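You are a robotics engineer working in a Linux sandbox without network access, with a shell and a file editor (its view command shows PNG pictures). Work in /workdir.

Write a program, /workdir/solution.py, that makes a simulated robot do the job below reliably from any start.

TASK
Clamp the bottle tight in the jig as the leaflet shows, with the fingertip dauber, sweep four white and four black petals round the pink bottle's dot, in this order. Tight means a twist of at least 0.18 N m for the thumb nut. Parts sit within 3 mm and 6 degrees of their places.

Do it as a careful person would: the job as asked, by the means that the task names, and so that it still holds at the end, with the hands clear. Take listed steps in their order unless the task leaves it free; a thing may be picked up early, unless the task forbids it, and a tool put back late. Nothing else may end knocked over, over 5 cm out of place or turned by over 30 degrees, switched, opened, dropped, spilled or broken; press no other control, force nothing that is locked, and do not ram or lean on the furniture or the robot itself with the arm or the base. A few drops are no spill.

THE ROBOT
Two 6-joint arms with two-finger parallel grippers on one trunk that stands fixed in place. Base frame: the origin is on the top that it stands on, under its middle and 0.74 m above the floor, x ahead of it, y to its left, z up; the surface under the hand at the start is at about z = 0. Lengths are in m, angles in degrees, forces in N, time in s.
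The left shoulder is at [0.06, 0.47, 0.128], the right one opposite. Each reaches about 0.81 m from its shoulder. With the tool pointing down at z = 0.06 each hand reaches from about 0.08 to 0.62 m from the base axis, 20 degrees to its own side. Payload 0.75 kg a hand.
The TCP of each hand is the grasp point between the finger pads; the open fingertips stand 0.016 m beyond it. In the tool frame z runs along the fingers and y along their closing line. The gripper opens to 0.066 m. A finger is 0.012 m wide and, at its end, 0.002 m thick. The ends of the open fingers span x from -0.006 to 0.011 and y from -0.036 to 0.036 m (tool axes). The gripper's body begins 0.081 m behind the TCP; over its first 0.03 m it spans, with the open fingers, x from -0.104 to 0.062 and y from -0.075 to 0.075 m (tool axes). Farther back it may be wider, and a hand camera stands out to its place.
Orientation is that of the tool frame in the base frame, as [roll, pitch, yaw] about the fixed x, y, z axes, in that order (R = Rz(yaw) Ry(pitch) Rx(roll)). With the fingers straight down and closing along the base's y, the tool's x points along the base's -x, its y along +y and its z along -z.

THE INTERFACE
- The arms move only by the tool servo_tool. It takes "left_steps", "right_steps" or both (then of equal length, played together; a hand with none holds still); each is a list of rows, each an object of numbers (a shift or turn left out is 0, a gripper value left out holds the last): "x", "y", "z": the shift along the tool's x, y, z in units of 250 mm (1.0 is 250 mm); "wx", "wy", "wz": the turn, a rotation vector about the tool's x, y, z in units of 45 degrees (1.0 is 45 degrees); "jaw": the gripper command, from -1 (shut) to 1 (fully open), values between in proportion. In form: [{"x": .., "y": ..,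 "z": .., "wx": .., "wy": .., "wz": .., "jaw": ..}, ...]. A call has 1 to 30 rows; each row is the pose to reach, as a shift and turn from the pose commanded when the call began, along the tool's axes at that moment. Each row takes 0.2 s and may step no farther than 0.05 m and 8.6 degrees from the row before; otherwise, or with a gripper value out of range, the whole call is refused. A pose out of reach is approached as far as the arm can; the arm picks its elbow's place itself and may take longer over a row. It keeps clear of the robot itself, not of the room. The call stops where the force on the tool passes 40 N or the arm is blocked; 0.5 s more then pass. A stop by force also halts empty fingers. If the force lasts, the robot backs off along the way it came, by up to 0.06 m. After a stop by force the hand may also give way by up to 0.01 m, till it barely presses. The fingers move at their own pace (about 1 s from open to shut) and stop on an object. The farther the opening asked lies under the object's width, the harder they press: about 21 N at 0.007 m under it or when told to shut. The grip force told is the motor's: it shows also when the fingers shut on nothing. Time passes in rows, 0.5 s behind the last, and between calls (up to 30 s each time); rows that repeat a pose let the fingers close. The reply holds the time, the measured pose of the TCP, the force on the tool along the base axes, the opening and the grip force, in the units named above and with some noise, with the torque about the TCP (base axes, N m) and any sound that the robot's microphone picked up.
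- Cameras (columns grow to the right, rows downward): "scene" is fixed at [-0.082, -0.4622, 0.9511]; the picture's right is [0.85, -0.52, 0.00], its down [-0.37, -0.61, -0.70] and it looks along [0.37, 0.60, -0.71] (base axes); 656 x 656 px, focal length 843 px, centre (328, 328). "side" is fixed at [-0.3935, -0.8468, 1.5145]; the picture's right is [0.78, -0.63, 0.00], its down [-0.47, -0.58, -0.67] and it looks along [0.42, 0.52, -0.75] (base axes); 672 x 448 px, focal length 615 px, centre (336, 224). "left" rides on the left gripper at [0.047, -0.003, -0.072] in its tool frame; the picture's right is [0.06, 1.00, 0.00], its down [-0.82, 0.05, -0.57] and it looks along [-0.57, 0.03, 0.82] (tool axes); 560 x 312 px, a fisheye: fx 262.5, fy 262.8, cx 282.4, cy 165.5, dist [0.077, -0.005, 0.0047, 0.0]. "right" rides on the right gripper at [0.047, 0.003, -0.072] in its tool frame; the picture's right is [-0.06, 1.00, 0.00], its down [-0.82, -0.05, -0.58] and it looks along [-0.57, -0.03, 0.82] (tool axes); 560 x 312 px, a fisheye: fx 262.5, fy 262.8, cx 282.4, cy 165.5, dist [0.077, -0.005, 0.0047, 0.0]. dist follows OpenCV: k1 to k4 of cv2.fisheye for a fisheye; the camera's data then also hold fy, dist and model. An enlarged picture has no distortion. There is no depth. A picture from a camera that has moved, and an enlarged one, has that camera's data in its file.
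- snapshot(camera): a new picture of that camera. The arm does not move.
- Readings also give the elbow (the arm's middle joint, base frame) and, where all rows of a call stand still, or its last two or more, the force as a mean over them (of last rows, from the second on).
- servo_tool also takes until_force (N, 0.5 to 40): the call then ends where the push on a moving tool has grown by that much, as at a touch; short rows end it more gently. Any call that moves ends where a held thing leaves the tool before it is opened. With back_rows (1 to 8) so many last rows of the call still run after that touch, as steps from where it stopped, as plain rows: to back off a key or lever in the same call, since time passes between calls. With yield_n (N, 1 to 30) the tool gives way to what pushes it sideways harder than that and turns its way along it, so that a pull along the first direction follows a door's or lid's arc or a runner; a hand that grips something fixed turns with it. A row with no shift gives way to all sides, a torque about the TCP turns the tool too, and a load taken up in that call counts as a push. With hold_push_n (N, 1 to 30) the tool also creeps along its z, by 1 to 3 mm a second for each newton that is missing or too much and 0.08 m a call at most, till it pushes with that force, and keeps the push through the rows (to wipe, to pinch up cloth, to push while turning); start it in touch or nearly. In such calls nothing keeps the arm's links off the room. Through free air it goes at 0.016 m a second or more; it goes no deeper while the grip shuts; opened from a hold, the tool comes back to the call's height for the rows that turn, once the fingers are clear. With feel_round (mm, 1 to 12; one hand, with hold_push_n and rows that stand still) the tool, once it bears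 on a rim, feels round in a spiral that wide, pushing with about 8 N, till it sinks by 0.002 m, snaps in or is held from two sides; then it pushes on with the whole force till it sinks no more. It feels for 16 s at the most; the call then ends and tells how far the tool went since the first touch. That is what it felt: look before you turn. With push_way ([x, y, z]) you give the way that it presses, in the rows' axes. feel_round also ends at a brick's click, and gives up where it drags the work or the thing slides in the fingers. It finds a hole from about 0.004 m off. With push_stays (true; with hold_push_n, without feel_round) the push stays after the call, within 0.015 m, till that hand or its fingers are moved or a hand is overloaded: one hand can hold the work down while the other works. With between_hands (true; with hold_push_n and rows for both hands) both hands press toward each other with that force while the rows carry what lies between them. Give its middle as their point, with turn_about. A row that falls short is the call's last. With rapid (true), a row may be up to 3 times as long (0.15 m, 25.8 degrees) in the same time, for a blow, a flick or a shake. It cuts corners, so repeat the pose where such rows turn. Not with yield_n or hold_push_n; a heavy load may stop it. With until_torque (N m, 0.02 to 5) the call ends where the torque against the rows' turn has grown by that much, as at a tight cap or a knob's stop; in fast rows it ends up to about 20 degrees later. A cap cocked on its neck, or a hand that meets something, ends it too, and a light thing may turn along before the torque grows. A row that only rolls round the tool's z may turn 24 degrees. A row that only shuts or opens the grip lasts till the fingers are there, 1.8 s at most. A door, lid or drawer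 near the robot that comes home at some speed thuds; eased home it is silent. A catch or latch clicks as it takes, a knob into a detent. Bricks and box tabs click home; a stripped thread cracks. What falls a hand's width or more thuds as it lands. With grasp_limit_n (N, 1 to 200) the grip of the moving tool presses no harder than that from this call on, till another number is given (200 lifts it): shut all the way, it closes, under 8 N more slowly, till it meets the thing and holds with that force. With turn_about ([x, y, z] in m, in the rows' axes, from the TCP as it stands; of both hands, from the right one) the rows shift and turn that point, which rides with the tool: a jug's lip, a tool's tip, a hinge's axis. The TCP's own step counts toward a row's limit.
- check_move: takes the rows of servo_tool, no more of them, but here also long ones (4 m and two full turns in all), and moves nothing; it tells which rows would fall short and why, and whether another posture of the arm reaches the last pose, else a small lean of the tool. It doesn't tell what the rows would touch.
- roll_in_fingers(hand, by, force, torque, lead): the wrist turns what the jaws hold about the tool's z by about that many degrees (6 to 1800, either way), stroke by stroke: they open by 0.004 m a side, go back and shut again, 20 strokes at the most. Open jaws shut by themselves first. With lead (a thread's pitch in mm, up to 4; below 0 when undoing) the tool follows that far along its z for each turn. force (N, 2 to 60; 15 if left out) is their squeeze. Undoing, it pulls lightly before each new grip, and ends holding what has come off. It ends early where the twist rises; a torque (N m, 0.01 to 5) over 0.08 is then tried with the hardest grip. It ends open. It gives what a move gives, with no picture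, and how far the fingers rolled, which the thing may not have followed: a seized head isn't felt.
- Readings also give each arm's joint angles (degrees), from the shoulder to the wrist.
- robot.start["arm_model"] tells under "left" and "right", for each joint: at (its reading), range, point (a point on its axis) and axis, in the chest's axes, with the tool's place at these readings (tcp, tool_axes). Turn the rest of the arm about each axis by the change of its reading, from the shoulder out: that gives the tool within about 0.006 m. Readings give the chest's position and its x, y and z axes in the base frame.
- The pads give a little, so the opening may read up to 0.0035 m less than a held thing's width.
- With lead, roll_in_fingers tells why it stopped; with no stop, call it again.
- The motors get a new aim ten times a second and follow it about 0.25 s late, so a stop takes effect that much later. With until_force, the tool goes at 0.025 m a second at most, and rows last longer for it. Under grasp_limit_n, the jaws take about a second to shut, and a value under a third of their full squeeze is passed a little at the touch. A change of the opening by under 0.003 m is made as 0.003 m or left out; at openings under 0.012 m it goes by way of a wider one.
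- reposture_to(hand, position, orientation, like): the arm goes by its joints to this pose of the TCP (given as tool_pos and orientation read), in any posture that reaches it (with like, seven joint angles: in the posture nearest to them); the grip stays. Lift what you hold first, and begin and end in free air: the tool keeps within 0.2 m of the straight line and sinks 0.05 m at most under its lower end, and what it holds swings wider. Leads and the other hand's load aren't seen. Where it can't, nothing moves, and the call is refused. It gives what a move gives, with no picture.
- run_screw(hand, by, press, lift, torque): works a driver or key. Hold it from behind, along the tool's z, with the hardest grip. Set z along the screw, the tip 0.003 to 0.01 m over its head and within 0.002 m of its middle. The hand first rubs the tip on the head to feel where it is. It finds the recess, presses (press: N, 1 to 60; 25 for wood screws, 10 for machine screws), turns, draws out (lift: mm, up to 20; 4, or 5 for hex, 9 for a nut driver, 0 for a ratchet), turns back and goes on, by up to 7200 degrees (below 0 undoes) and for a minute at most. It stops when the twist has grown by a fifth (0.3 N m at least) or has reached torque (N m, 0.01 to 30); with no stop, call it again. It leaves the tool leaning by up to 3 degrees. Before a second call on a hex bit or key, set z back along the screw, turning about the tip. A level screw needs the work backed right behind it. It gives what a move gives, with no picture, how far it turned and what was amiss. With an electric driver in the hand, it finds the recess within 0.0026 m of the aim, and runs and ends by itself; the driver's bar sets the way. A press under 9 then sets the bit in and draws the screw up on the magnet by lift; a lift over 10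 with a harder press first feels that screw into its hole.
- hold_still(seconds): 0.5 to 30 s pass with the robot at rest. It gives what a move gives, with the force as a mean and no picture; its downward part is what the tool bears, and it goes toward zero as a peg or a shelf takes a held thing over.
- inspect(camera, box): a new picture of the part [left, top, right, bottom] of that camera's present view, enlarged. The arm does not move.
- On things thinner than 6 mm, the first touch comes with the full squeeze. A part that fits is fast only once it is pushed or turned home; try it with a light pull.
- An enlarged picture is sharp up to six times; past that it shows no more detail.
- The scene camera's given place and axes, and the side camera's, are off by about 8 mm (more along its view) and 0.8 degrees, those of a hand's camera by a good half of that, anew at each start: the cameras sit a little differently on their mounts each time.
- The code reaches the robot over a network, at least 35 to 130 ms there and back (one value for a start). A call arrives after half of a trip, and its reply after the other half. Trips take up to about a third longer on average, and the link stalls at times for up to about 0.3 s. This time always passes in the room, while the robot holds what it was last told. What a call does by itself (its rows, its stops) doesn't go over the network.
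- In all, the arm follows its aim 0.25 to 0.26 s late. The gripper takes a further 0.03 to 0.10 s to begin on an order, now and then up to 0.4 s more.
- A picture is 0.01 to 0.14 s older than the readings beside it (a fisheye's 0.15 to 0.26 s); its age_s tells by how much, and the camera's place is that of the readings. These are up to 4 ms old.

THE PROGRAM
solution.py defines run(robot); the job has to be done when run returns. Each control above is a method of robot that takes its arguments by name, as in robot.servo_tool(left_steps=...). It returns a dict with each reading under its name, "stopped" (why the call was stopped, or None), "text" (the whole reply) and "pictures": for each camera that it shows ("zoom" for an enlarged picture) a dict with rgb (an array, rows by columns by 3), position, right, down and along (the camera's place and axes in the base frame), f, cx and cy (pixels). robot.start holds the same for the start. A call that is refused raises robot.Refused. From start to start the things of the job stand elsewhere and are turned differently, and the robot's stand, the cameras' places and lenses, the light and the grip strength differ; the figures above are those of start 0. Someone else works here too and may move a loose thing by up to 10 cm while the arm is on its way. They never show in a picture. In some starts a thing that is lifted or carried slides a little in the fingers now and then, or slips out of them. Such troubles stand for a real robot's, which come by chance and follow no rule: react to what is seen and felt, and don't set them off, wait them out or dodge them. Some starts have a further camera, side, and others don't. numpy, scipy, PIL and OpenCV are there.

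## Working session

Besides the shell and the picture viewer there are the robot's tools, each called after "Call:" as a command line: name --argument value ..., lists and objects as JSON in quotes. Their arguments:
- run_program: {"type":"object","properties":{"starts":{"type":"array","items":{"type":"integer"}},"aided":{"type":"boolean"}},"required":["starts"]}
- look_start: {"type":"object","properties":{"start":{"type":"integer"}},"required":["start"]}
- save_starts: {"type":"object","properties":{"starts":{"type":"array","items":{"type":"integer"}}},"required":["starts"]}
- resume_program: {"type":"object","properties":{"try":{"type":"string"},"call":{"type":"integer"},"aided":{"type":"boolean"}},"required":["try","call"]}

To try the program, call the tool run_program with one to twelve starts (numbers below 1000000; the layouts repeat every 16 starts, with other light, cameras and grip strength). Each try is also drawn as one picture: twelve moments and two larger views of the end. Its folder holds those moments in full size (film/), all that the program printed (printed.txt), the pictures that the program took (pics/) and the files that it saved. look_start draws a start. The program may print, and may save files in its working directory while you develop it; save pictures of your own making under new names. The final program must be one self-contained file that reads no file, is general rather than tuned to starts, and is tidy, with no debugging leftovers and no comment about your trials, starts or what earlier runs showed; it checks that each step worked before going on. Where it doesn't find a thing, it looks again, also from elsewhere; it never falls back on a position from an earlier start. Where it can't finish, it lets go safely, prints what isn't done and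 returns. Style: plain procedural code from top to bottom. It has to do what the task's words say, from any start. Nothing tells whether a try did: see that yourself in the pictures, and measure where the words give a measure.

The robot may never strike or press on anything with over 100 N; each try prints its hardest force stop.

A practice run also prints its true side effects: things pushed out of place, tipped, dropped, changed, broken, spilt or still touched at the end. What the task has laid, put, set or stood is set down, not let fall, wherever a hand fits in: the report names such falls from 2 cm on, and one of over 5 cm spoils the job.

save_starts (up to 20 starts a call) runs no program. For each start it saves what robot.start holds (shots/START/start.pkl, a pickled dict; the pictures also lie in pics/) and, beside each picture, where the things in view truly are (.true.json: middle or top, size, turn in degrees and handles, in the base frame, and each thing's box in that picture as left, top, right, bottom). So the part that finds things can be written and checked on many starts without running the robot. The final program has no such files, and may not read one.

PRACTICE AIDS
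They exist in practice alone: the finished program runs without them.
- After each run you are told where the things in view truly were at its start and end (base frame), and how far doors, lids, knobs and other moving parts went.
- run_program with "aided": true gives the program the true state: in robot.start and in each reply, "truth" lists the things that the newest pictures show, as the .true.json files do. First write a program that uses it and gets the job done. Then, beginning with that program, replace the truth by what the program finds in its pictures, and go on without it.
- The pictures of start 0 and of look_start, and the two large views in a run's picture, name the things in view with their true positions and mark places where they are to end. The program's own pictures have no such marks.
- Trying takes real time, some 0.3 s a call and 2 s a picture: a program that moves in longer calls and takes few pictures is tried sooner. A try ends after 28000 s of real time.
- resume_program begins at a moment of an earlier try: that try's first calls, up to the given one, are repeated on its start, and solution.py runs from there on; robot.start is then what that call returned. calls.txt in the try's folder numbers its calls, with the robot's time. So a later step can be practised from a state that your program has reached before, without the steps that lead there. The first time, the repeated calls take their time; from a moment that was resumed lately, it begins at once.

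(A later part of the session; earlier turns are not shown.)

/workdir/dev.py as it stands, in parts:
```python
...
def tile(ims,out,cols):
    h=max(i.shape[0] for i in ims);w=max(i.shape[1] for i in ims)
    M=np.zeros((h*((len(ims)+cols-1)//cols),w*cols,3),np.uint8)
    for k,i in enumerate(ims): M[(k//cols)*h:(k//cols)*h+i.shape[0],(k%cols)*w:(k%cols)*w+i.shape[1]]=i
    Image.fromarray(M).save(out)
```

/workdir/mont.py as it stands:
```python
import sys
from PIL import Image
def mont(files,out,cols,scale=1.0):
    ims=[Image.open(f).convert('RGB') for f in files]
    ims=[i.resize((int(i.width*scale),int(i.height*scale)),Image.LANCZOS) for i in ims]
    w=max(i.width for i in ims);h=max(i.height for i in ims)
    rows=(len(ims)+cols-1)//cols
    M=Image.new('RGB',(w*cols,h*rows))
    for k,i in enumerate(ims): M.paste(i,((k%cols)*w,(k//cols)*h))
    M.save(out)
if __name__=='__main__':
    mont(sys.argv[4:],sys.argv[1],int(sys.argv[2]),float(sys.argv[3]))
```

```bash
cd /workdir; cat src/d_arm.py; cat dev.py; cat /tmp/x3.py; cat /tmp/t3.py
```

```text
# ---------------------------------------------------------------- the arms

JOINTS = [0, 1, 3, 4, 5, 6]            # the third of the seven readings belongs to no joint
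DOWN = pose(R=np.diag([-1.0, 1.0, -1.0]))
FULL_OPENING = 66.0
# What is unknown about an arm: six joint offsets (degrees), the sag of shoulder, elbow and
# wrist (degrees per N m), and the place of its foot beside the jig (mm).
ERROR_SPREAD = np.r_[2.0, 2.0, 2.0, 3.0, 3.0, 3.0, 0.2, 0.4, 1.0, 1.0, 10.0, 10.0, 1.0]


class Failed(Exception):
    """A step of the job could not be done."""


def new_arm(robot, side):
    first = robot.start
    arm = {"robot": robot, "side": side, "model": first["arm_model"][side], "errors": np.zeros(len(ERROR_SPREAD)),
           "error_doubt": np.diag(ERROR_SPREAD ** 2), "sightings": [], "fix": np.zeros(6), "load": None,
           "chest": pose(first["chest position"], np.array(first["chest axes"]).T)}
    note(arm, first)
    arm["mount"] = inv(arm["read"]) @ prepare(first["pictures"][side])["told"]
    arm["foot"] = carry(arm["chest"], arm["model"]["point"][0]) * [1, 1, 0]
    return arm


def note(arm, reply):
    side = arm["side"]
    arm["reply"] = reply
    arm["read"] = pose(reply[side + "_tool_pos"],
                       Rotation.from_euler("xyz", reply[side + "_orientation"], degrees=True).as_matrix())
    arm["angles"] = np.array(reply[side + "_joint angles"])[JOINTS]
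    arm["opening"] = reply[side + "_opening"] / MM
    arm["force"] = np.array(reply.get(side + "_mean force", reply[side + "_force"]))
    return reply


def forward(arm, angles):
    """Tool poses, joint axes and points on them, for rows of six joint angles."""
    model, angles = arm["model"], np.atleast_2d(angles)
    T = np.tile(arm["chest"], (len(angles), 1, 1))
    axes, points = [], []
    for column, k in enumerate(JOINTS):
        axis, point = unit(np.array(model["axis"][k])), np.array(model["point"][k])
        axes.append(T[:, :3, :3] @ axis)
        points.append(T[:, :3, :3] @ point + T[:, :3, 3])
        step = np.tile(np.eye(4), (len(angles), 1, 1))
        step[:, :3, :3] = Rotation.from_rotvec(np.outer(angles[:, column] - model["at"][k], axis) * DEG).as_matrix()
        step[:, :3, 3] = point - step[:, :3, :3] @ point
        T = T @ step
    tool = pose(model["tcp"], Rotation.from_matrix(np.array(model["tool_axes"]).T).as_matrix())
    return T @ tool, np.stack(axes, 1), np.stack(points, 1)


def warp(arm, angles, errors):
    """Transforms from the tool's pose as read to its true pose, for rows of joint angles."""
    tools, axes, points = forward(arm, angles)
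    hand = tools[:, :3, :3] @ [-0.015, 0, -0.11] + tools[:, :3, 3]
    masses = ((0.8, (points[:, 1] + points[:, 2]) / 2, 1), (0.9, (points[:, 2] + points[:, 4]) / 2, 2), (0.75, hand, 4))
    bent = np.atleast_2d(angles) + errors[:6]
    for joint, sag in zip((1, 2, 3, 4), errors[6:10]):
        for mass, middle, last in masses:
            if joint <= last:
                bent[:, joint] += sag * (np.cross(middle - points[:, joint], [0, 0, -9.8 * mass]) * axes[:, joint]).sum(1)
    return pose(errors[10:] * MM) @ forward(arm, bent)[0] @ np.linalg.inv(tools)


def hand_pose(arm):
    """Where the tool truly is: the reading, corrected by the calibration and by the last look."""
    T = warp(arm, arm["angles"], arm["errors"])[0] @ arm["read"]
    return pose(T[:3, 3] + arm["fix"][:3], Rotation.from_rotvec(arm["fix"][3:]).as_matrix() @ T[:3, :3])


def correct(arm, true):
    """Takes over a true pose of the tool that was seen in a picture."""
    T = warp(arm, arm["angles"], arm["errors"])[0] @ arm["read"]
    arm["fix"] = np.r_[true[:3, 3] - T[:3, 3], to_vector(true @ inv(T))[3:]]


def pose_doubt(arm):
    """Covariance of the tool's true pose, in its own frame."""
    base = warp(arm, arm["angles"], arm["errors"])[0] @ arm["read"]
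    rates = np.stack([to_vector(inv(base) @ warp(arm, arm["angles"], arm["errors"] + 0.01 * step)[0] @ arm["read"])
                      for step in np.eye(len(ERROR_SPREAD))], 1) / 0.01
    return rates @ arm["error_doubt"] @ rates.T + np.diag(spread(1.0, 0.3) ** 2)


def calibrate(arm):
    """Fits the arm's errors to all the tool poses that were seen against the jig."""
    angles, reads, trues, weights = (np.array(column) for column in zip(*arm["sightings"]))

    def misses(errors):
        gaps = np.linalg.inv(trues) @ warp(arm, angles, errors) @ reads
        gaps = np.c_[gaps[:, :3, 3], Rotation.from_matrix(gaps[:, :3, :3]).as_rotvec()]
        return np.r_[np.einsum("kij,kj->ki", weights, gaps).ravel(), errors / ERROR_SPREAD]

    result = least_squares(misses, arm["errors"], loss="soft_l1", f_scale=2.0)
    arm["errors"], arm["error_doubt"] = result.x, np.linalg.inv(result.jac.T @ result.jac)


def angles_for(arm, target):
    """Joint angles that put the tool at a true pose with the elbow up, or None if it is out of reach."""
    limits = np.array(arm["model"]["range"])[JOINTS]
    sign = arm["model"]["axis"][0][2]
    bearing = np.arctan2(*(target[:3, 3] - 0.19 * target[:3, 2] - arm["foot"])[1::-1]) / DEG
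    angles = np.array([sign * bearing, 10.0, 100.0, 0.0, 70.0, 0.0])
    tools, axes, _ = forward(arm, angles)
    angles[5] = wrap(heading(inv(tools[0]) @ target) * np.sign(axes[0, 5] @ tools[0, :3, 2]))
    for _ in range(25):
        tools, axes, points = forward(arm, angles)
        tool = warp(arm, angles, arm["errors"])[0] @ tools[0]
        gap = np.r_[target[:3, 3] - tool[:3, 3], to_vector(target @ inv(tool))[3:]]
        if np.abs(gap).max() < 2e-5:
            angles[5] = wrap(angles[5])
            inside = (angles > limits[:, 0] + 3) & (angles < limits[:, 1] - 3)
            return angles if inside.all() else None
        rates = np.r_[np.cross(axes[0], tool[:3, 3] - points[0]).T, axes[0].T] * DEG
        step = np.linalg.solve(rates.T @ rates + 1e-9 * np.eye(6), rates.T @ gap)
        angles = angles + step * min(1, 25 / np.abs(step).max())
    return None


def row(step, jaw=None):
    values = dict(zip(("x", "y", "z", "wx", "wy", "wz"), map(float, np.r_[step[:3] / 0.25, step[3:] / DEG / 45])))
    return values if jaw is None else {**values, "jaw": jaw}


def play(arm, rows, **options):
    return note(arm, arm["robot"].servo_tool(**{arm["side"] + "_steps": rows}, **options))


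def follow(arm, path, rest=1, **options):
    """Plays tool poses, given relative to the present one, in as few calls as they need."""
    path, origin = list(path) + [path[-1]] * rest, np.eye(4)
    for first in range(0, len(path), 30):
        reply = play(arm, [row(to_vector(inv(origin) @ T)) for T in path[first:first + 30]], **options)
        origin = path[first:first + 30][-1]
        if reply["stopped"]:
            break
    return reply


def eased(step, pace=20.0, spin=6.0):
    """Shares of a step, row by row, that start and end gently: pace mm and spin degrees a row at most."""
    count = int(np.ceil(1.3 * max(np.linalg.norm(step[:3]) / MM / pace, np.linalg.norm(step[3:]) / DEG / spin, 0.1)))
    s = np.arange(1, count + 1) / count
    return s - 0.3 * np.sin(2 * np.pi * s) / (2 * np.pi)


def glide(arm, target, pace=20.0, rest=1, **options):
    """A straight move to a true pose near by."""
    step = to_vector(inv(hand_pose(arm)) @ target)
    return follow(arm, [from_vector(step * s) for s in eased(step, pace)], rest, **options)


def swing(arm, target, pace=28.0):
    """A long move to a true pose: round the arm's foot, and with the wrist turning the way it can."""
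    goal = angles_for(arm, target)
    if goal is None:
        raise Failed("a pose is out of the %s arm's reach" % arm["side"])
    ends = forward(arm, [arm["angles"], goal])[0]
    flat = ends[:, 0, 3] - arm["foot"][0] + 1j * (ends[:, 1, 3] - arm["foot"][1])
    radius, bearing = np.abs(flat), np.angle(flat)
    length = np.linalg.norm([np.diff(radius), radius.max() * np.diff(bearing), np.diff(ends[:, 2, 3])])
    fine = forward(arm, np.linspace(arm["angles"], goal, 21))[0]
    twist = max(np.linalg.norm(to_vector(inv(a) @ b)[3:]) for a, b in zip(fine, fine[1:])) * 20
    shares = eased(np.r_[length, 0, 0, twist, 0, 0], pace, 8.0)
    path = forward(arm, arm["angles"] + np.outer(shares, goal - arm["angles"]))[0]
    flat = np.interp(shares, (0, 1), radius) * np.exp(1j * np.interp(shares, (0, 1), bearing))
    path[:, :3, 3] = arm["foot"] + np.c_[flat.real, flat.imag, np.interp(shares, (0, 1), ends[:, 2, 3])]
    arm["fix"] = np.zeros(6)
    return follow(arm, inv(ends[0]) @ path)


def settle(arm, target, mm=(1.0, 1.0, 2.0), degrees=0.7, tries=12, point=np.eye(4)):
    """Nudges a point that rides with the tool to a true pose; the joints stick, so it takes many small steps."""
    for count in range(tries + 1):
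        now = hand_pose(arm) @ point
        gap = np.r_[target[:3, 3] - now[:3, 3], to_vector(target @ inv(now))[3:]]
        if (np.abs(to_vector(inv(target) @ now)) <= spread(np.array(mm), np.array(degrees))).all():
            return True
        if count < tries:
            gap *= np.r_[0.55, 0.55, 0.8, 0.5, 0.5, 0.5] if count else 0.8
            aim = pose(now[:3, 3] + gap[:3], Rotation.from_rotvec(gap[3:]).as_matrix() @ now[:3, :3])
            glide(arm, aim @ inv(point), rest=0)
    return False


def set_opening(arm, millimetres, rows=1, **options):
    jaw = float(np.clip(2 * millimetres / FULL_OPENING - 1, -1, 1))
    return play(arm, [{"jaw": jaw}] * rows, **options)


# ---------------------------------------------------------------- looking with a hand's camera

def finger_shape(opening, grow=0.0):
    """The two fingers in the tool's frame, with the edges that the hand's camera sees of them."""
    edges, solids = [], []
    for side in (1, -1):
        def at(x, y, z):
            return x, side * (opening / 2 + y), z
        edges += [stroke(at(8.9, -0.1, 15.5), at(-1, -0.1, 15.5), 0.6),
                  stroke(at(-1, -0.1, 15.5), at(-14, 3.5, -20), 1.5),
                  stroke(at(8.9, 1.8, 15.5), at(15.2, 15.6, -16), 1.5)]
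        solids += [solid([at(*p) for p in ((8.9, 0, 15.5), (-1, 0, 15.5), (8.9, 2, 15.5), (-1, 2, 15.5), (20, 5, -40),
                                           (-21, 5, -40), (20, 26, -40), (-21, 26, -40))], grow),
                   solid([at(*p) for p in ((20, 5, -38), (-21, 5, -38), (20, 32, -38), (-21, 32, -38), (26, 7, -52),
                                           (26, 34, -52), (-28, 6, -52), (-28, 34, -52), (20, 8, -80), (-28, 8, -80),
                                           (20, 34, -80), (-28, 34, -80))], grow)]
    return shape(edges, solids)


def snapshot(arm):
    return prepare(arm["robot"].snapshot(camera=arm["side"])["pictures"][arm["side"]])


def enlarged(arm, wide, points, margin=12):
    """An enlarged picture of the part of the hand camera's view that holds these points."""
    pixels = project(wide, carry(inv(hand_pose(arm) @ arm["mount"]), points))
    rows, columns = wide["rgb"].shape[:2]
    low, high = (np.clip(end, 0, [columns, rows]) for end in (pixels.min(0), pixels.max(0)))
    half = np.clip((high - low).max() / 2 + margin, 50, 150)
    middle = np.clip((low + high) / 2, half, [columns - half, rows - half])
    box = [int(value) for value in np.r_[middle - half, middle + half]]
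    return prepare(arm["robot"].inspect(camera=arm["side"], box=box)["pictures"]["zoom"])


def own_blockers(arm, tool):
    """What hides the view from the hand itself: the fingers, and what they hold."""
    blockers = [placed(finger_shape(arm["opening"], 1.5), tool)]
    if arm["load"]:
        blockers.append(placed(arm["load"]["shape"], tool @ arm["grip"]))
    return blockers


def find_mount(arm):
    """Finds the camera's place on the hand from how it sees the open and half-open fingers."""
    told = None
    for opening in (FULL_OPENING, 36.0, FULL_OPENING):
        set_opening(arm, opening, 4)
        wide = snapshot(arm)
        fingers = placed(shape([finger_shape(arm["opening"])["edges"]], []), np.eye(4))
        if told is None:
            told, doubt = inv(arm["read"]) @ wide["told"], np.diag(spread(np.array([4, 4, 6]), 0.35) ** 2)
            A = transfer(told)
            arm["mount"] = inv(search(wide, told, fingers, [], A @ doubt @ A.T, 5000)) @ told
            arm["mount"] = pose(fit([wide], arm["mount"], [fingers], doubt=doubt)[:3, 3], told[:3, :3])
        near = enlarged(arm, wide, carry(hand_pose(arm), fingers["shape"]["edges"][:, :3]), 0)
        arm["mount"] = fit([wide, near], arm["mount"], [fingers], doubt=doubt, reaches=(4, 3, 2, 2))
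        doubt = wide["doubt"] + np.diag(spread(0.2, 0.05) ** 2)
    if fingers["match"] < 0.6:
        raise Failed("the %s camera does not make out its fingers" % arm["side"])


def camera_doubt(arm):
    A = transfer(inv(arm["mount"]))
    return A @ pose_doubt(arm) @ A.T


def sight_jig(arm, jig, blockers=(), wide_search=False):
    """Finds the tool's true pose from the jig's edges, and adds it to the arm's calibration."""
    view = snapshot(arm)
    tool = hand_pose(arm)
    camera, doubt = tool @ arm["mount"], camera_doubt(arm)
    if wide_search:
        A = transfer(inv(jig["pose"]) @ camera)
        seen = search(view, camera, jig, own_blockers(arm, tool) + list(blockers), A @ doubt @ A.T, 4000)
        camera = jig["pose"] @ inv(seen) @ camera
    blockers = own_blockers(arm, camera @ inv(arm["mount"])) + list(blockers)
    camera = fit([view], camera, [jig], blockers, 4 * doubt, (5, 3, 2, 2))
    if jig["match"] < 0.8 or jig["count"] < 200:
        return False
    A = transfer(arm["mount"])
    weight = np.linalg.cholesky(np.linalg.inv(A @ view["doubt"] @ A.T + np.diag(spread(0.5, 0.25) ** 2))).T
    arm["sightings"].append((arm["angles"], arm["read"], camera @ inv(arm["mount"]), weight))
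    calibrate(arm)
    return True


def aimed(arm, point, distance, yaw, lean=0.0, ahead=-16.0):
    """A tool pose that shows a point at this distance, so many degrees off the camera's axis."""
    R = (turn("z", yaw) @ turn("y", lean) @ DOWN)[:3, :3]
    sight = arm["mount"][:3, :3] @ [0, np.sin(ahead * DEG), np.cos(ahead * DEG)]
    return pose(np.asarray(point) - R @ (arm["mount"][:3, 3] + distance * sight), R)

for f in ('a_geom','b_shapes','c_vision','d_arm'): exec(open(f'/workdir/src/{f}.py').read())
import pickle
from PIL import Image
np.set_printoptions(precision=2,suppress=True,linewidth=160)
def readpose(r,h): return pose(r[h+'_tool_pos'],Rotation.from_euler('xyz',r[h+'_orientation'],degrees=True).as_matrix())
def show(v): return np.r_[v[:3]/MM,v[3:]/DEG]
def draw(view,camera,things,blockers=(),scale=2,col=(255,0,0)):
    im=cv2.resize(view['rgb'],None,fx=scale,fy=scale,interpolation=cv2.INTER_CUBIC)
    for t in things:
        e=visible_edges(view,camera,t,list(things)+list(blockers))
        if not len(e): continue
        px,n=traces(view,inv(camera)@t['pose'],e)
        o,s=nearest_steps(view,px,n,2)
        for p,oo,ss in zip((px+0.5)*scale-0.5,o,s):
            cv2.circle(im,(int(round(p[0]*16)),int(round(p[1]*16))),12,(0,255,0) if abs(oo)<1.2 and ss>0.055 else col,-1,cv2.LINE_AA,4)
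    return im
def tile(ims,out,cols):
    h=max(i.shape[0] for i in ims);w=max(i.shape[1] for i in ims)
    M=np.zeros((h*((len(ims)+cols-1)//cols),w*cols,3),np.uint8)
    for k,i in enumerate(ims): M[(k//cols)*h:(k//cols)*h+i.shape[0],(k%cols)*w:(k%cols)*w+i.shape[1]]=i
    Image.fromarray(M).save(out)
import pickle
np.set_printoptions(precision=2,suppress=True,linewidth=160)
def show(v): return np.r_[v[:3]/MM,v[3:]/DEG]
def jigshape(p):
    W,L,H=p['W'],p['L'],p['H']
    E=[rectangle(0,W,L,H,4),rectangle(0,W,L,0,6)]
    for y,w in ((p['y1'],p['ws']),(p['y2'],p['ws']),(p['y3'],p['we']),(p['y4'],p['we'])): E.append(rectangle(y,w,p['d'],H))
    return shape(E,[block((-W/2,W/2),(-L/2,L/2),(0,H))]+[turned((s*p['sx'],p['sy'],0),(0,0,1),[(H,4),(p['sz']-1,4)]) for s in(1,-1)],[lathe((s*p['sx'],p['sy'],0),(0,0,1),[(H,p['r']),(p['sz']-2,p['r'])],3) for s in(1,-1)])
P0=dict(W=110,L=350,H=14,y1=-14,y2=-104,y3=-153.5,y4=154.5,ws=82,we=52,d=13,sx=36,sy=90,sz=118,r=4,rt=3.3)
_sw=swing
def swing(arm,T,**k):
    try:
        r=_sw(arm,T,**k)
        if r['stopped']: print('STOP',r['stopped'],T[:3,3],hand_pose(arm)[:3,3],heading(T))
    except Failed as e: print(e,T[:3,3])
def run(robot):
    LOG=[]
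    jig=placed(jigshape(P0),shift(0.28,0.106,0))
    truth=robot.start['truth']
    def shoot(arm,name,t,pts):
        w=snapshot(arm);z=enlarged(arm,w,pts)
        keep=lambda v:{k:x for k,x in v.items() if k!='image'}
        LOG.append(dict(name=name,t=t,cam=hand_pose(arm)@arm['mount'],tool=hand_pose(arm),wide=keep(w),zoom=keep(z),opening=arm['opening']))
    def bbox(c,s): return np.array([[c[0]+a*s[0]/2,c[1]+b*s[1]/2,c[2]+d*s[2]/2] for a in(1,-1) for b in(1,-1) for d in(1,-1)])
    for side,ys in (('left',(0.16,0.1,0.2,0.08,0.15,0.2)),('right',(0.04,0.02,0.05,0.0,0.04,0.02))):
        arm=new_arm(robot,side)
        swing(arm,aimed(arm,[0.28,ys[0],0.014],0.32,0) if side=='left' else aimed(arm,[0.28,0,0.014],0.3,60,0))
        find_mount(arm)
        sg=1 if side=='left' else -1
        for y,(d,yaw,lean) in zip(ys,((0.32,0,0),(0.25,40,10),(0.34,-40,-10),(0.27,-80,15),(0.36,80,20),(0.26,0,-15)) if side=='left' else ((0.3,-60,-5),(0.22,-20,0),(0.28,-90,-10),(0.22,20,0),(0.3,-120,-10),(0.2,-70,-20))):
            swing(arm,aimed(arm,[0.28,y,0.014],d,yaw*sg,lean))
            before=hand_pose(arm); ok=sight_jig(arm,jig,wide_search=True)
            print(side,ok,round(jig['match'],2),jig['count'],show(to_vector(inv(before)@hand_pose(arm))),arm['errors'])
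        if side=='left':
            for y,yaw,lean in((0.2,0,15),(0.2,-70,20),(0.2,60,10),(0.25,-30,0),(0.0,0,0),(0.0,-60,10),(0.1,-90,10),(0.1,0,-15)):
                swing(arm,aimed(arm,[0.28,y,0.04],0.25,yaw,lean,-5)); shoot(arm,'jig',None,bbox([0.28,y,0.05],[0.1,0.1,0.1]))
            for t in truth:
                if t['name'] in('bottle saddle','end stop','neck rest','clamp bar','thumb nut') and t['centre'][1]<0.5 and t['centre'][0]<0.45:
                    c=np.array(t['centre']);b=np.arctan2(c[1]-0.47,c[0]-0.06)/DEG
                    for dy,lean in((0,0),(50,-5),(-50,10),(-100,0)):
                        T=aimed(arm,c,0.24,b+dy,lean,-3)
                        if angles_for(arm,T) is None or T[1,3]>0.52: continue
                        swing(arm,T); m=max(t['size']); shoot(arm,t['name'],t,bbox(c,[m*0.8,m*0.8,t['size'][2]]))
            for y,yaw,lean in((0.1,0,-10),(0.2,0,-10),(0.0,0,-10),(0.1,-50,-10),(0.2,30,0)):
                swing(arm,aimed(arm,[0.43,y,0.04],0.26,yaw,lean,-12)); shoot(arm,'bottle',None,bbox([0.43,y,0.04],[0.07,0.15,0.07]))
            for x,yaw in((0.2,60),(0.33,70),(0.45,60)):
                swing(arm,pose([x,0.44,0.22],(turn('z',yaw)@DOWN)[:3,:3])); shoot(arm,'wall',None,bbox([x,0.63,0.02],[0.2,0.1,0.04]))
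            swing(arm,pose([0.25,0.45,0.3],DOWN[:3,:3]))
        else:
            for yaw,lean in((0,-10),(50,-10),(-30,0),(80,0)):
                swing(arm,aimed(arm,[0.432,-0.125,0.05],0.23,yaw,lean,-3)); shoot(arm,'dauber',None,bbox([0.432,-0.125,0.05],[0.04,0.04,0.1]))
            c=[t for t in truth if 'palette' in t['name']][0]['centre']
            for yaw,lean in((0,10),(50,-10),(-30,0)):
                swing(arm,aimed(arm,c,0.2,yaw,lean,-3)); shoot(arm,'palette',None,bbox(c,[0.09,0.11,0.02]))
    pickle.dump(dict(log=LOG,truth=truth),open('log.pkl','wb'))
exec(open('/workdir/dev.py').read())
from scipy.optimize import least_squares
# finger edges (tool frame, mm) for +y finger; y measured outward from the pad tip
P0=dict(xn=5.,xf=-5.,zt=16.,y0=0.,th=2.,xo=17.,yo=17.,xi=-20.,yi=2.)
def fedges(p,o):
    E=[]
    for s in (1,-1):
        Y=lambda y:s*(o/2+p['y0']+y)
        E.append(stroke((p['xn'],Y(0),p['zt']),(p['xf'],Y(0),p['zt']),1.01))
        a=np.array((p['xf'],Y(0),p['zt']));b=np.array((p['xi'],Y(p['yi']),-24));E.append(np.c_[(a+np.linspace(0.05,0.9,25)[:,None]*(b-a))*MM,np.tile(unit(b-a),(25,1))])
        a=np.array((p['xn'],Y(p['th']),p['zt']));b=np.array((p['xo'],Y(p['yo']),-24));E.append(np.c_[(a+np.linspace(0.03,0.8,25)[:,None]*(b-a))*MM,np.tile(unit(b-a),(25,1))])
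        a=np.array((p['xn'],Y(0),p['zt']));b=np.array((p['xf'],Y(0),p['zt']));E[-3]=np.c_[(a+np.linspace(0.15,0.85,10)[:,None]*(b-a))*MM,np.tile(unit(b-a),(10,1))]
    return np.concatenate(E)
def mount(h):
    s=1 if h=='right' else -1
    return pose([0.0473,s*0.003,-0.0722],Rotation.from_matrix(np.c_[[-s*0.06,0.998,0],[-0.817,-s*0.049,-0.574],[-0.574,-s*0.034,0.818]]).as_matrix())
groups=[]
for run in (0,3,5):
    D=pickle.load(open(f'/workdir/runs/004_start{run}/log.pkl','rb'))
    for h in('left','right'):
        groups.append((h,[(prepare(l['pic']),l['r'][h+'_opening']*1000) for l in D['log'] if l['tag'] in('finger','fingerz') and l['cam']==h and l['r'][h+'_opening']>0.01]))
for s in range(1,16):
    if s in(3,5):continue
    st=pickle.load(open(f'/workdir/shots/{s}/start.pkl','rb'))
    for h in('left','right'): groups.append((h,[(prepare(st['pictures'][h]),66.1)]))
# rough init from the two tip corners
def tips(v):
    g=cv2.GaussianBlur(v['rgb'].max(-1),(0,0),1).astype(float)
    m=(g<max(60,0)).astype(np.uint8); return m
import copy
keys=list(P0);p=dict(P0)
M=[np.zeros(6) for g in groups]
for gi,(h,vs) in enumerate(groups):
    v,o=vs[0]; th=placed(shape([fedges(p,o)],[]),np.eye(4))
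    T=search(v,mount(h),th,[],np.diag(spread(4,0.5)**2),4000); M[gi]=to_vector(T)

p['xn']+=3;p['xf']+=3;p['xo']+=3;p['xi']+=3
M=[to_vector(from_vector(m)@shift(-0.003)) for m in M]
free=[k for k in keys]
for reach in (10,8,6,4,4,3,3,2,2,2,2):
    N=len(free)+6*len(groups);H=np.zeros((N,N));g=np.zeros(N);allr=[]
    for gi,(h,vs) in enumerate(groups):
        own=np.arange(len(free)+6*gi,len(free)+6*gi+6);ix=np.r_[np.arange(len(free)),own]
        for v,o in vs:
            e=fedges(p,o);rel=inv(mount(h))@from_vector(M[gi]);px,n=traces(v,rel,e);off,st=nearest_steps(v,px,n,reach*v['f']/262)
            Jp=np.stack([((traces(v,rel,fedges({**p,k:p[k]+0.01},o))[0]-px)*n).sum(1)/0.01 for k in free],1)
            J=np.c_[Jp,edge_rates(v,rel,e,n)];w=((st>0.15)&in_frame(v,px))/(1+(off/(0.4*reach))**2)**2/0.7**2
            H[np.ix_(ix,ix)]+=J.T@(J*w[:,None]);g[ix]+=J.T@(w*off);allr.append(off[w>0])
        A=transfer(inv(mount(h)));W=A.T@np.diag(1/spread(np.array([3,3,5]),0.35)**2)@A
        H[np.ix_(own,own)]+=W;g[own]-=W@M[gi]
    H[:len(free),:len(free)]+=np.eye(len(free))*0.01
    d=np.linalg.solve(H,g)
    for i,k in enumerate(free):p[k]+=d[i]
    M=[to_vector(from_vector(m)@from_vector(x)) for m,x in zip(M,d[len(free):].reshape(-1,6))]
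    print({k:round(float(x),2) for k,x in p.items()},np.median(np.abs(np.concatenate(allr))),flush=True)
A=np.array([show(to_vector(inv(from_vector(m)))) for m in M]);print(A[:6]);print(A.mean(0),A.std(0))
ims=[]
for gi,k in((0,1),(0,5),(3,1),(8,0)):
    h,vs=groups[gi];v,o=vs[k];ims.append(draw(v,mount(h),[placed(shape([fedges(p,o)],[]),from_vector(M[gi]))],scale=1.3))
tile(ims,'/tmp/a.png',2)
pickle.dump(M,open('/tmp/mounts.pkl','wb'))
```

```bash
cd /workdir; ls runs/001_start0 runs/008_start0 | head -60; ls shots/0 shots/0/pics; python3 -c "
import json
for t in json.load(open('shots/0/pics/000_scene.true.json')): print(t)
" 2>&1 | head -40
```

```text
runs/001_start0:
calls.txt
film
film.png
pics
printed.txt
solution.py
z00.png
z01.png
z02.png
z03.png
z04.png
z05.png
z06.png
z07.png
z08.png
z09.png
z10.png
z11.png
z12.png
z13.png
z14.png

runs/008_start0:
calls.txt
film
film.png
log.pkl
pics
printed.txt
solution.py
shots/0:
pics
start.pkl

shots/0/pics:
000_left.json
000_left.png
000_left.true.json
000_right.json
000_right.png
000_right.true.json
000_scene.json
000_scene.png
000_scene.true.json
000_side.json
000_side.png
000_side.true.json
time_s
things
```

View /workdir/start0/pics/000_scene.png

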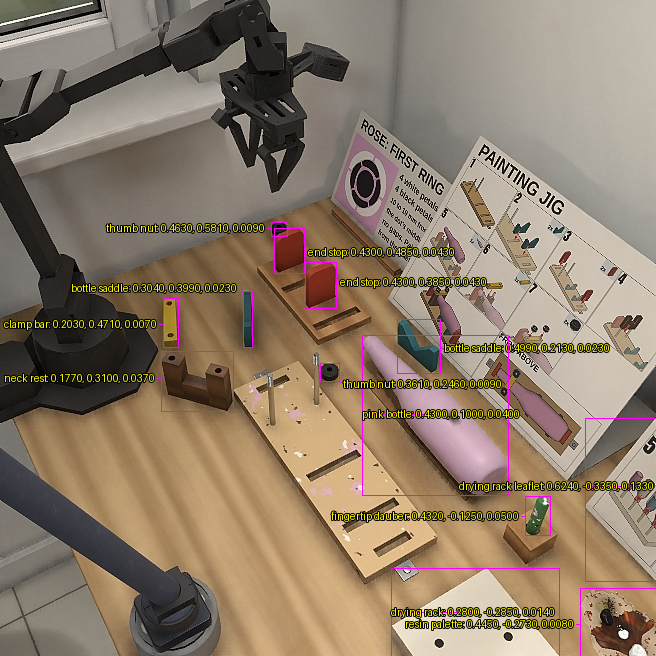

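```bash
cd /workdir; python3 mont.py /tmp/a.png 4 0.8 runs/001_start0/z0[0-9].png runs/001_start0/z1[0-1].png; python3 - <<'E'
import json,pickle
for t in json.load(open('shots/0/pics/000_scene.true.json'))['things']: print(t)
D=pickle.load(open('runs/008_start0/log.pkl','rb'))
print([ (i,l['name']) for i,l in enumerate(D['log'])])
D=pickle.load(open('runs/008_start2/log.pkl','rb'))
print([ (i,l['name']) for i,l in enumerate(D['log'])])
E
```

```text
{'name': 'bottle saddle', 'centre': [0.499, 0.213, 0.023], 'size': [0.012, 0.08, 0.046], 'yaw': 6.0, 'tilt': 0, 'foot_top_z': [0.0, 0.046], 'box': [397, 319, 440, 373]}
{'name': 'end stop', 'centre': [0.43, 0.485, 0.043], 'size': [0.012, 0.05, 0.078], 'yaw': -90.0, 'tilt': 0, 'foot_top_z': [0.004, 0.082], 'box': [274, 228, 304, 273]}
{'name': 'bottle saddle', 'centre': [0.304, 0.399, 0.023], 'size': [0.012, 0.08, 0.046], 'yaw': 152.0, 'tilt': 0, 'foot_top_z': [0.0, 0.046], 'box': [243, 291, 252, 347]}
{'name': 'end stop', 'centre': [0.43, 0.385, 0.043], 'size': [0.012, 0.05, 0.078], 'yaw': -90.0, 'tilt': 0, 'foot_top_z': [0.004, 0.082], 'box': [305, 262, 336, 308]}
{'name': 'neck rest', 'centre': [0.177, 0.31, 0.037], 'size': [0.02, 0.096, 0.074], 'yaw': -140.0, 'tilt': 0, 'foot_top_z': [0.0, 0.074], 'box': [161, 351, 233, 411]}
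{'name': 'clamp bar', 'centre': [0.203, 0.471, 0.007], 'size': [0.02, 0.096, 0.014], 'yaw': 158.0, 'tilt': 0, 'foot_top_z': [0.0, 0.014], 'box': [163, 298, 178, 347]}
{'name': 'pink bottle', 'centre': [0.43, 0.1, 0.04], 'size': [0.071, 0.071, 0.29], 'yaw': 0.0, 'tilt': 90, 'foot_top_z': [0.003, 0.077], 'box': [362, 335, 508, 495]}
{'name': 'thumb nut', 'centre': [0.361, 0.246, 0.009], 'size': [0.028, 0.028, 0.017], 'yaw': -58.0, 'tilt': 0, 'foot_top_z': [0.0, 0.017], 'box': [320, 363, 339, 381]}
{'name': 'thumb nut', 'centre': [0.463, 0.581, 0.009], 'size': [0.028, 0.028, 0.017], 'yaw': -14.0, 'tilt': 0, 'foot_top_z': [0.0, 0.017], 'box': [271, 222, 287, 236]}
{'name': 'fingertip dauber', 'centre': [0.432, -0.125, 0.05], 'size': [0.016, 0.016, 0.092], 'yaw': -90.0, 'tilt': 2, 'foot_top_z': [0.004, 0.096], 'box': [525, 496, 550, 535]}
{'name': 'drying rack', 'centre': [0.28, -0.285, 0.014], 'size': [0.3, 0.14, 0.028], 'yaw': -90.0, 'tilt': 0, 'foot_top_z': [0.0, 0.028], 'box': [391, 568, 559, 656]}
{'name': 'resin palette', 'centre': [0.445, -0.273, 0.008], 'size': [0.117, 0.086, 0.016], 'yaw': 82.0, 'tilt': 0, 'foot_top_z': [0.0, 0.016], 'box': [580, 588, 656, 656]}
{'name': 'drying rack leaflet', 'centre': [0.624, -0.335, 0.133], 'size': [0.42, 0.193, 0.265], 'yaw': -90.0, 'tilt': 0, 'foot_top_z': [0.0, 0.265], 'box': [585, 418, 656, 581]}
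[(0, 'jig'), (1, 'jig'), (2, 'jig'), (3, 'jig'), (4, 'jig'), (5, 'jig'), (6, 'jig'), (7, 'jig'), (8, 'end stop'), (9, 'end stop'), (10, 'bottle saddle'), (11, 'bottle saddle'), (12, 'bottle saddle'), (13, 'bottle saddle'), (14, 'end stop'), (15, 'end stop'), (16, 'end stop'), (17, 'end stop'), (18, 'neck rest'), (19, 'neck rest'), (20, 'neck rest'), (21, 'neck rest'), (22, 'clamp bar'), (23, 'clamp bar'), (24, 'clamp bar'), (25, 'thumb nut'), (26, 'thumb nut'), (27, 'thumb nut'), (28, 'thumb nut'), (29, 'bottle'), (30, 'bottle'), (31, 'bottle'), (32, 'bottle'), (33, 'bottle'), (34, 'wall'), (35, 'wall'), (36, 'wall'), (37, 'dauber'), (38, 'dauber'), (39, 'dauber'), (40, 'dauber'), (41, 'palette'), (42, 'palette'), (43, 'palette')]
[(0, 'jig'), (1, 'jig'), (2, 'jig'), (3, 'jig'), (4, 'jig'), (5, 'jig'), (6, 'jig'), (7, 'jig'), (8, 'bottle saddle'), (9, 'bottle saddle'), (10, 'bottle saddle'), (11, 'end stop'), (12, 'end stop'), (13, 'bottle saddle'), (14, 'bottle saddle'), (15, 'bottle saddle'), (16, 'bottle saddle'), (17, 'end stop'), (18, 'end stop'), (19, 'end stop'), (20, 'end stop'), (21, 'neck rest'), (22, 'neck rest'), (23, 'neck rest'), (24, 'neck rest'), (25, 'thumb nut'), (26, 'thumb nut'), (27, 'thumb nut'), (28, 'thumb nut'), (29, 'bottle'), (30, 'bottle'), (31, 'bottle'), (32, 'bottle'), (33, 'bottle'), (34, 'wall'), (35, 'wall'), (36, 'wall'), (37, 'dauber'), (38, 'dauber'), (39, 'dauber'), (40, 'dauber'), (41, 'palette'), (42, 'palette'), (43, 'palette')]
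```

View /tmp/a.png

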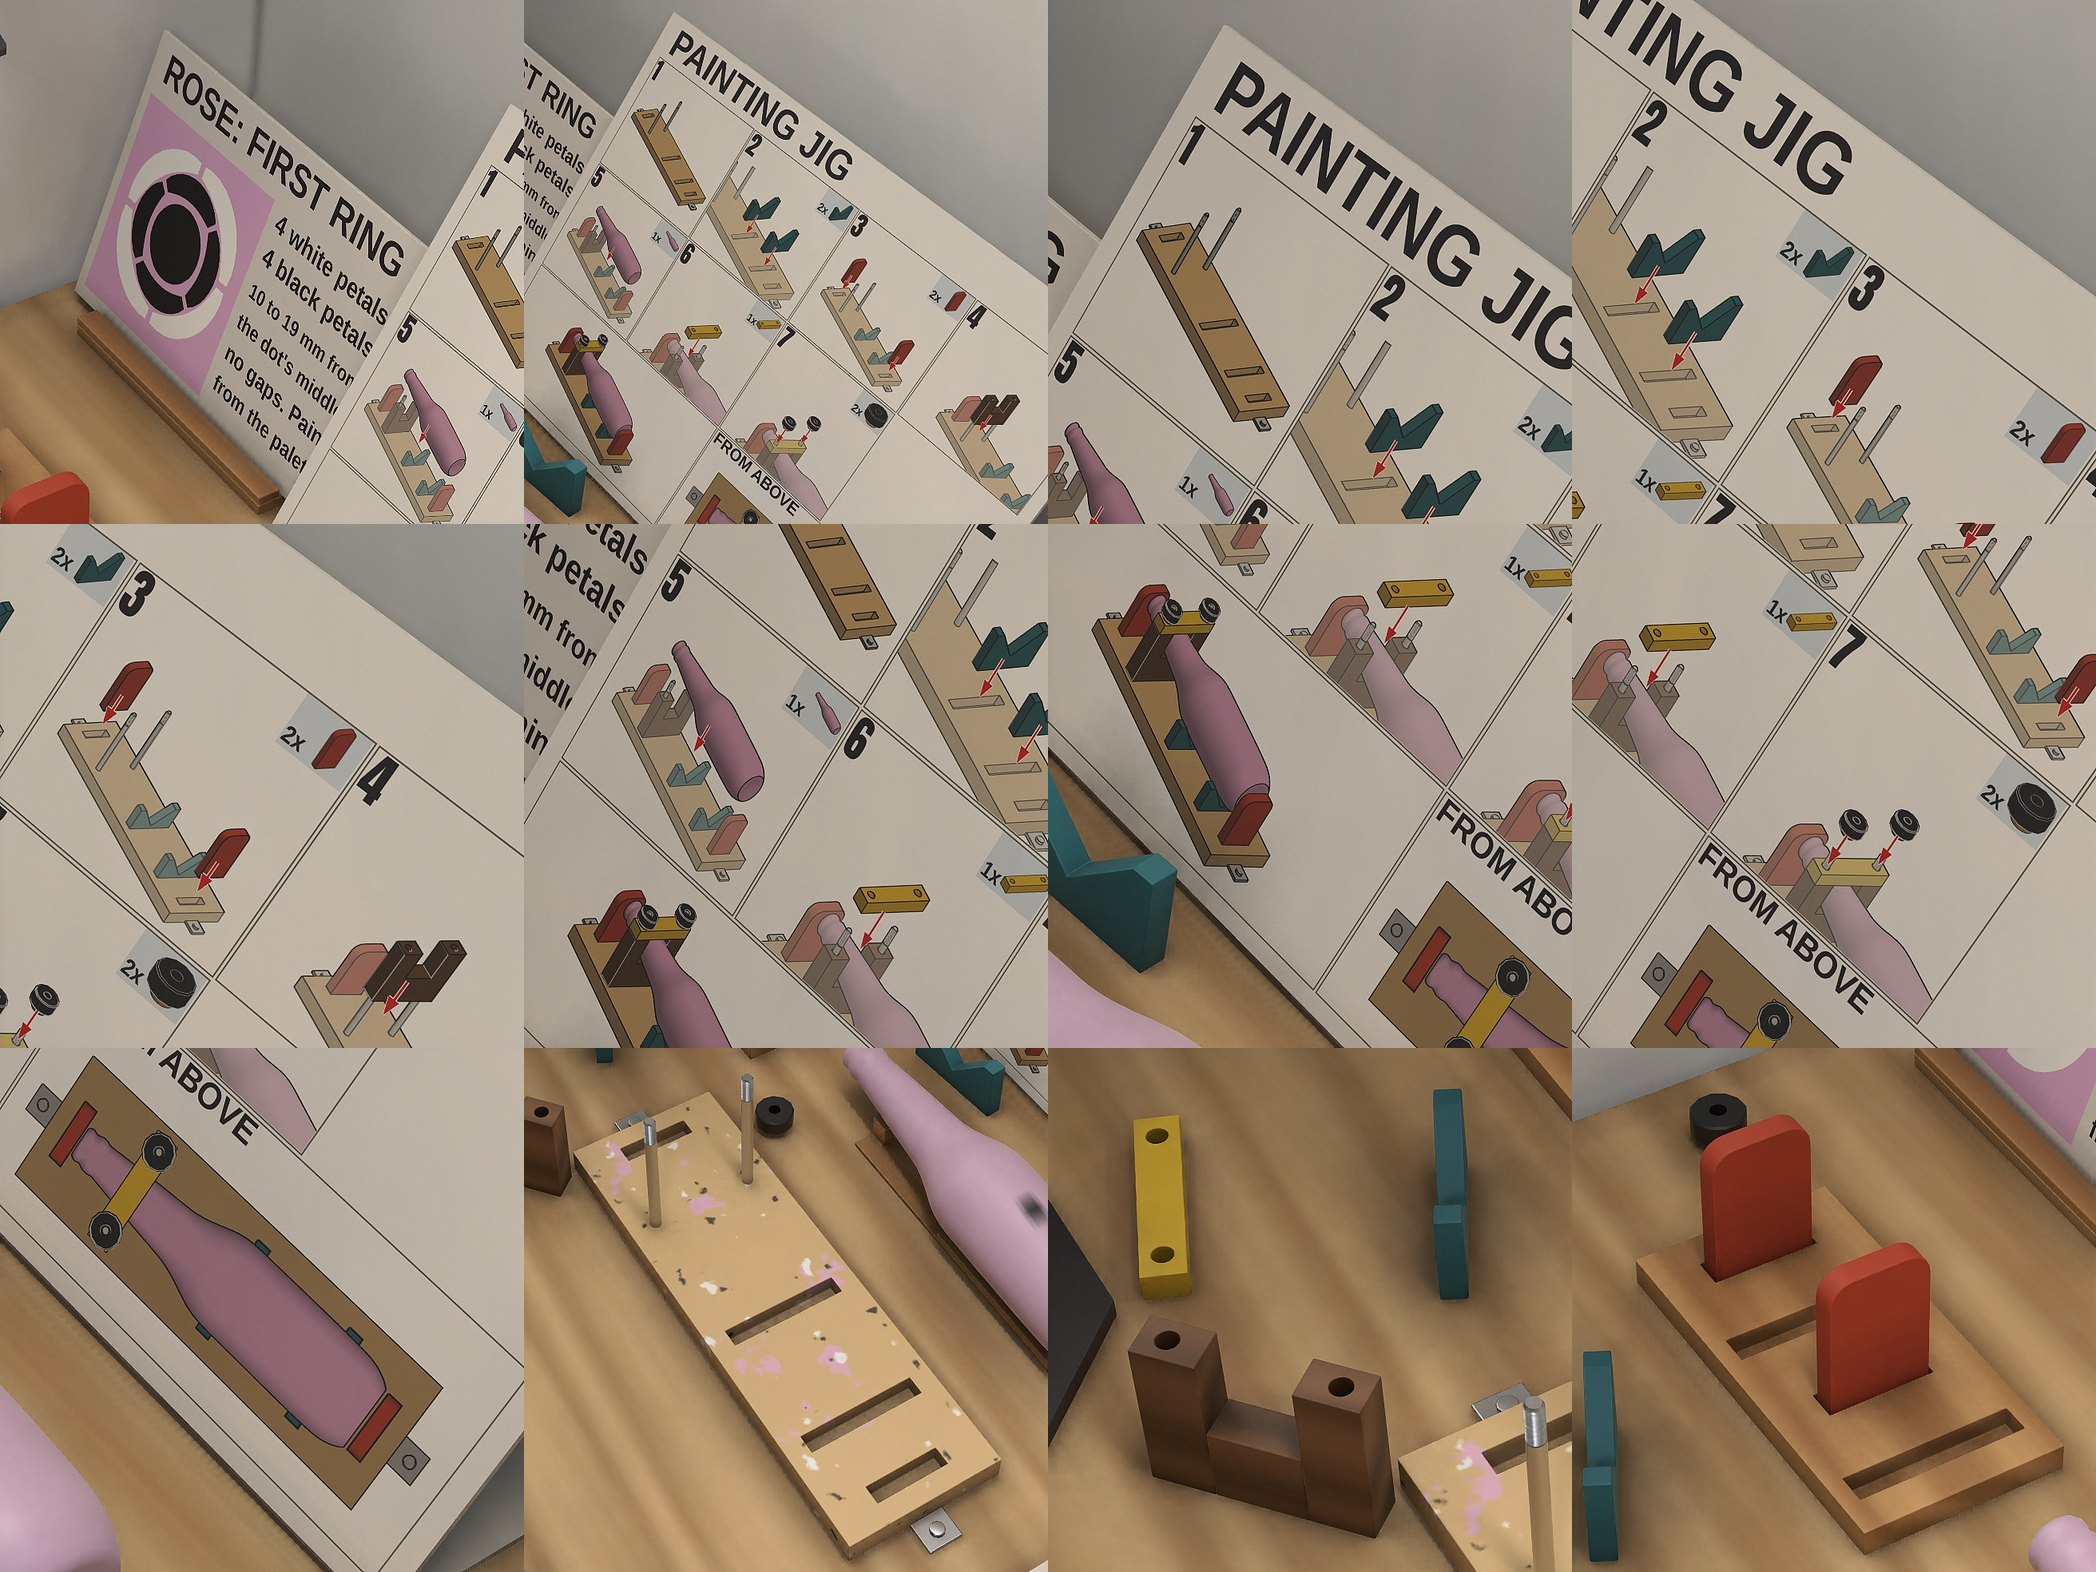

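```bash
cd /workdir; python3 - <<'E'
exec(open('dev.py').read())
D=pickle.load(open('runs/008_start0/log.pkl','rb'))
L=D['log']
ims=[cv2.resize(L[i]['zoom']['rgb'],(400,400)) for i in (0,1,2,3,8,10,11,12,13,15,18,19,20,21,22,23,25,26,27,28)]
tile(ims,'/tmp/a.png',5)
ims=[cv2.resize(L[i]['zoom']['rgb'],(400,400)) for i in range(29,44)]
tile(ims,'/tmp/b.png',5)
E
```

```text
(no output)
```

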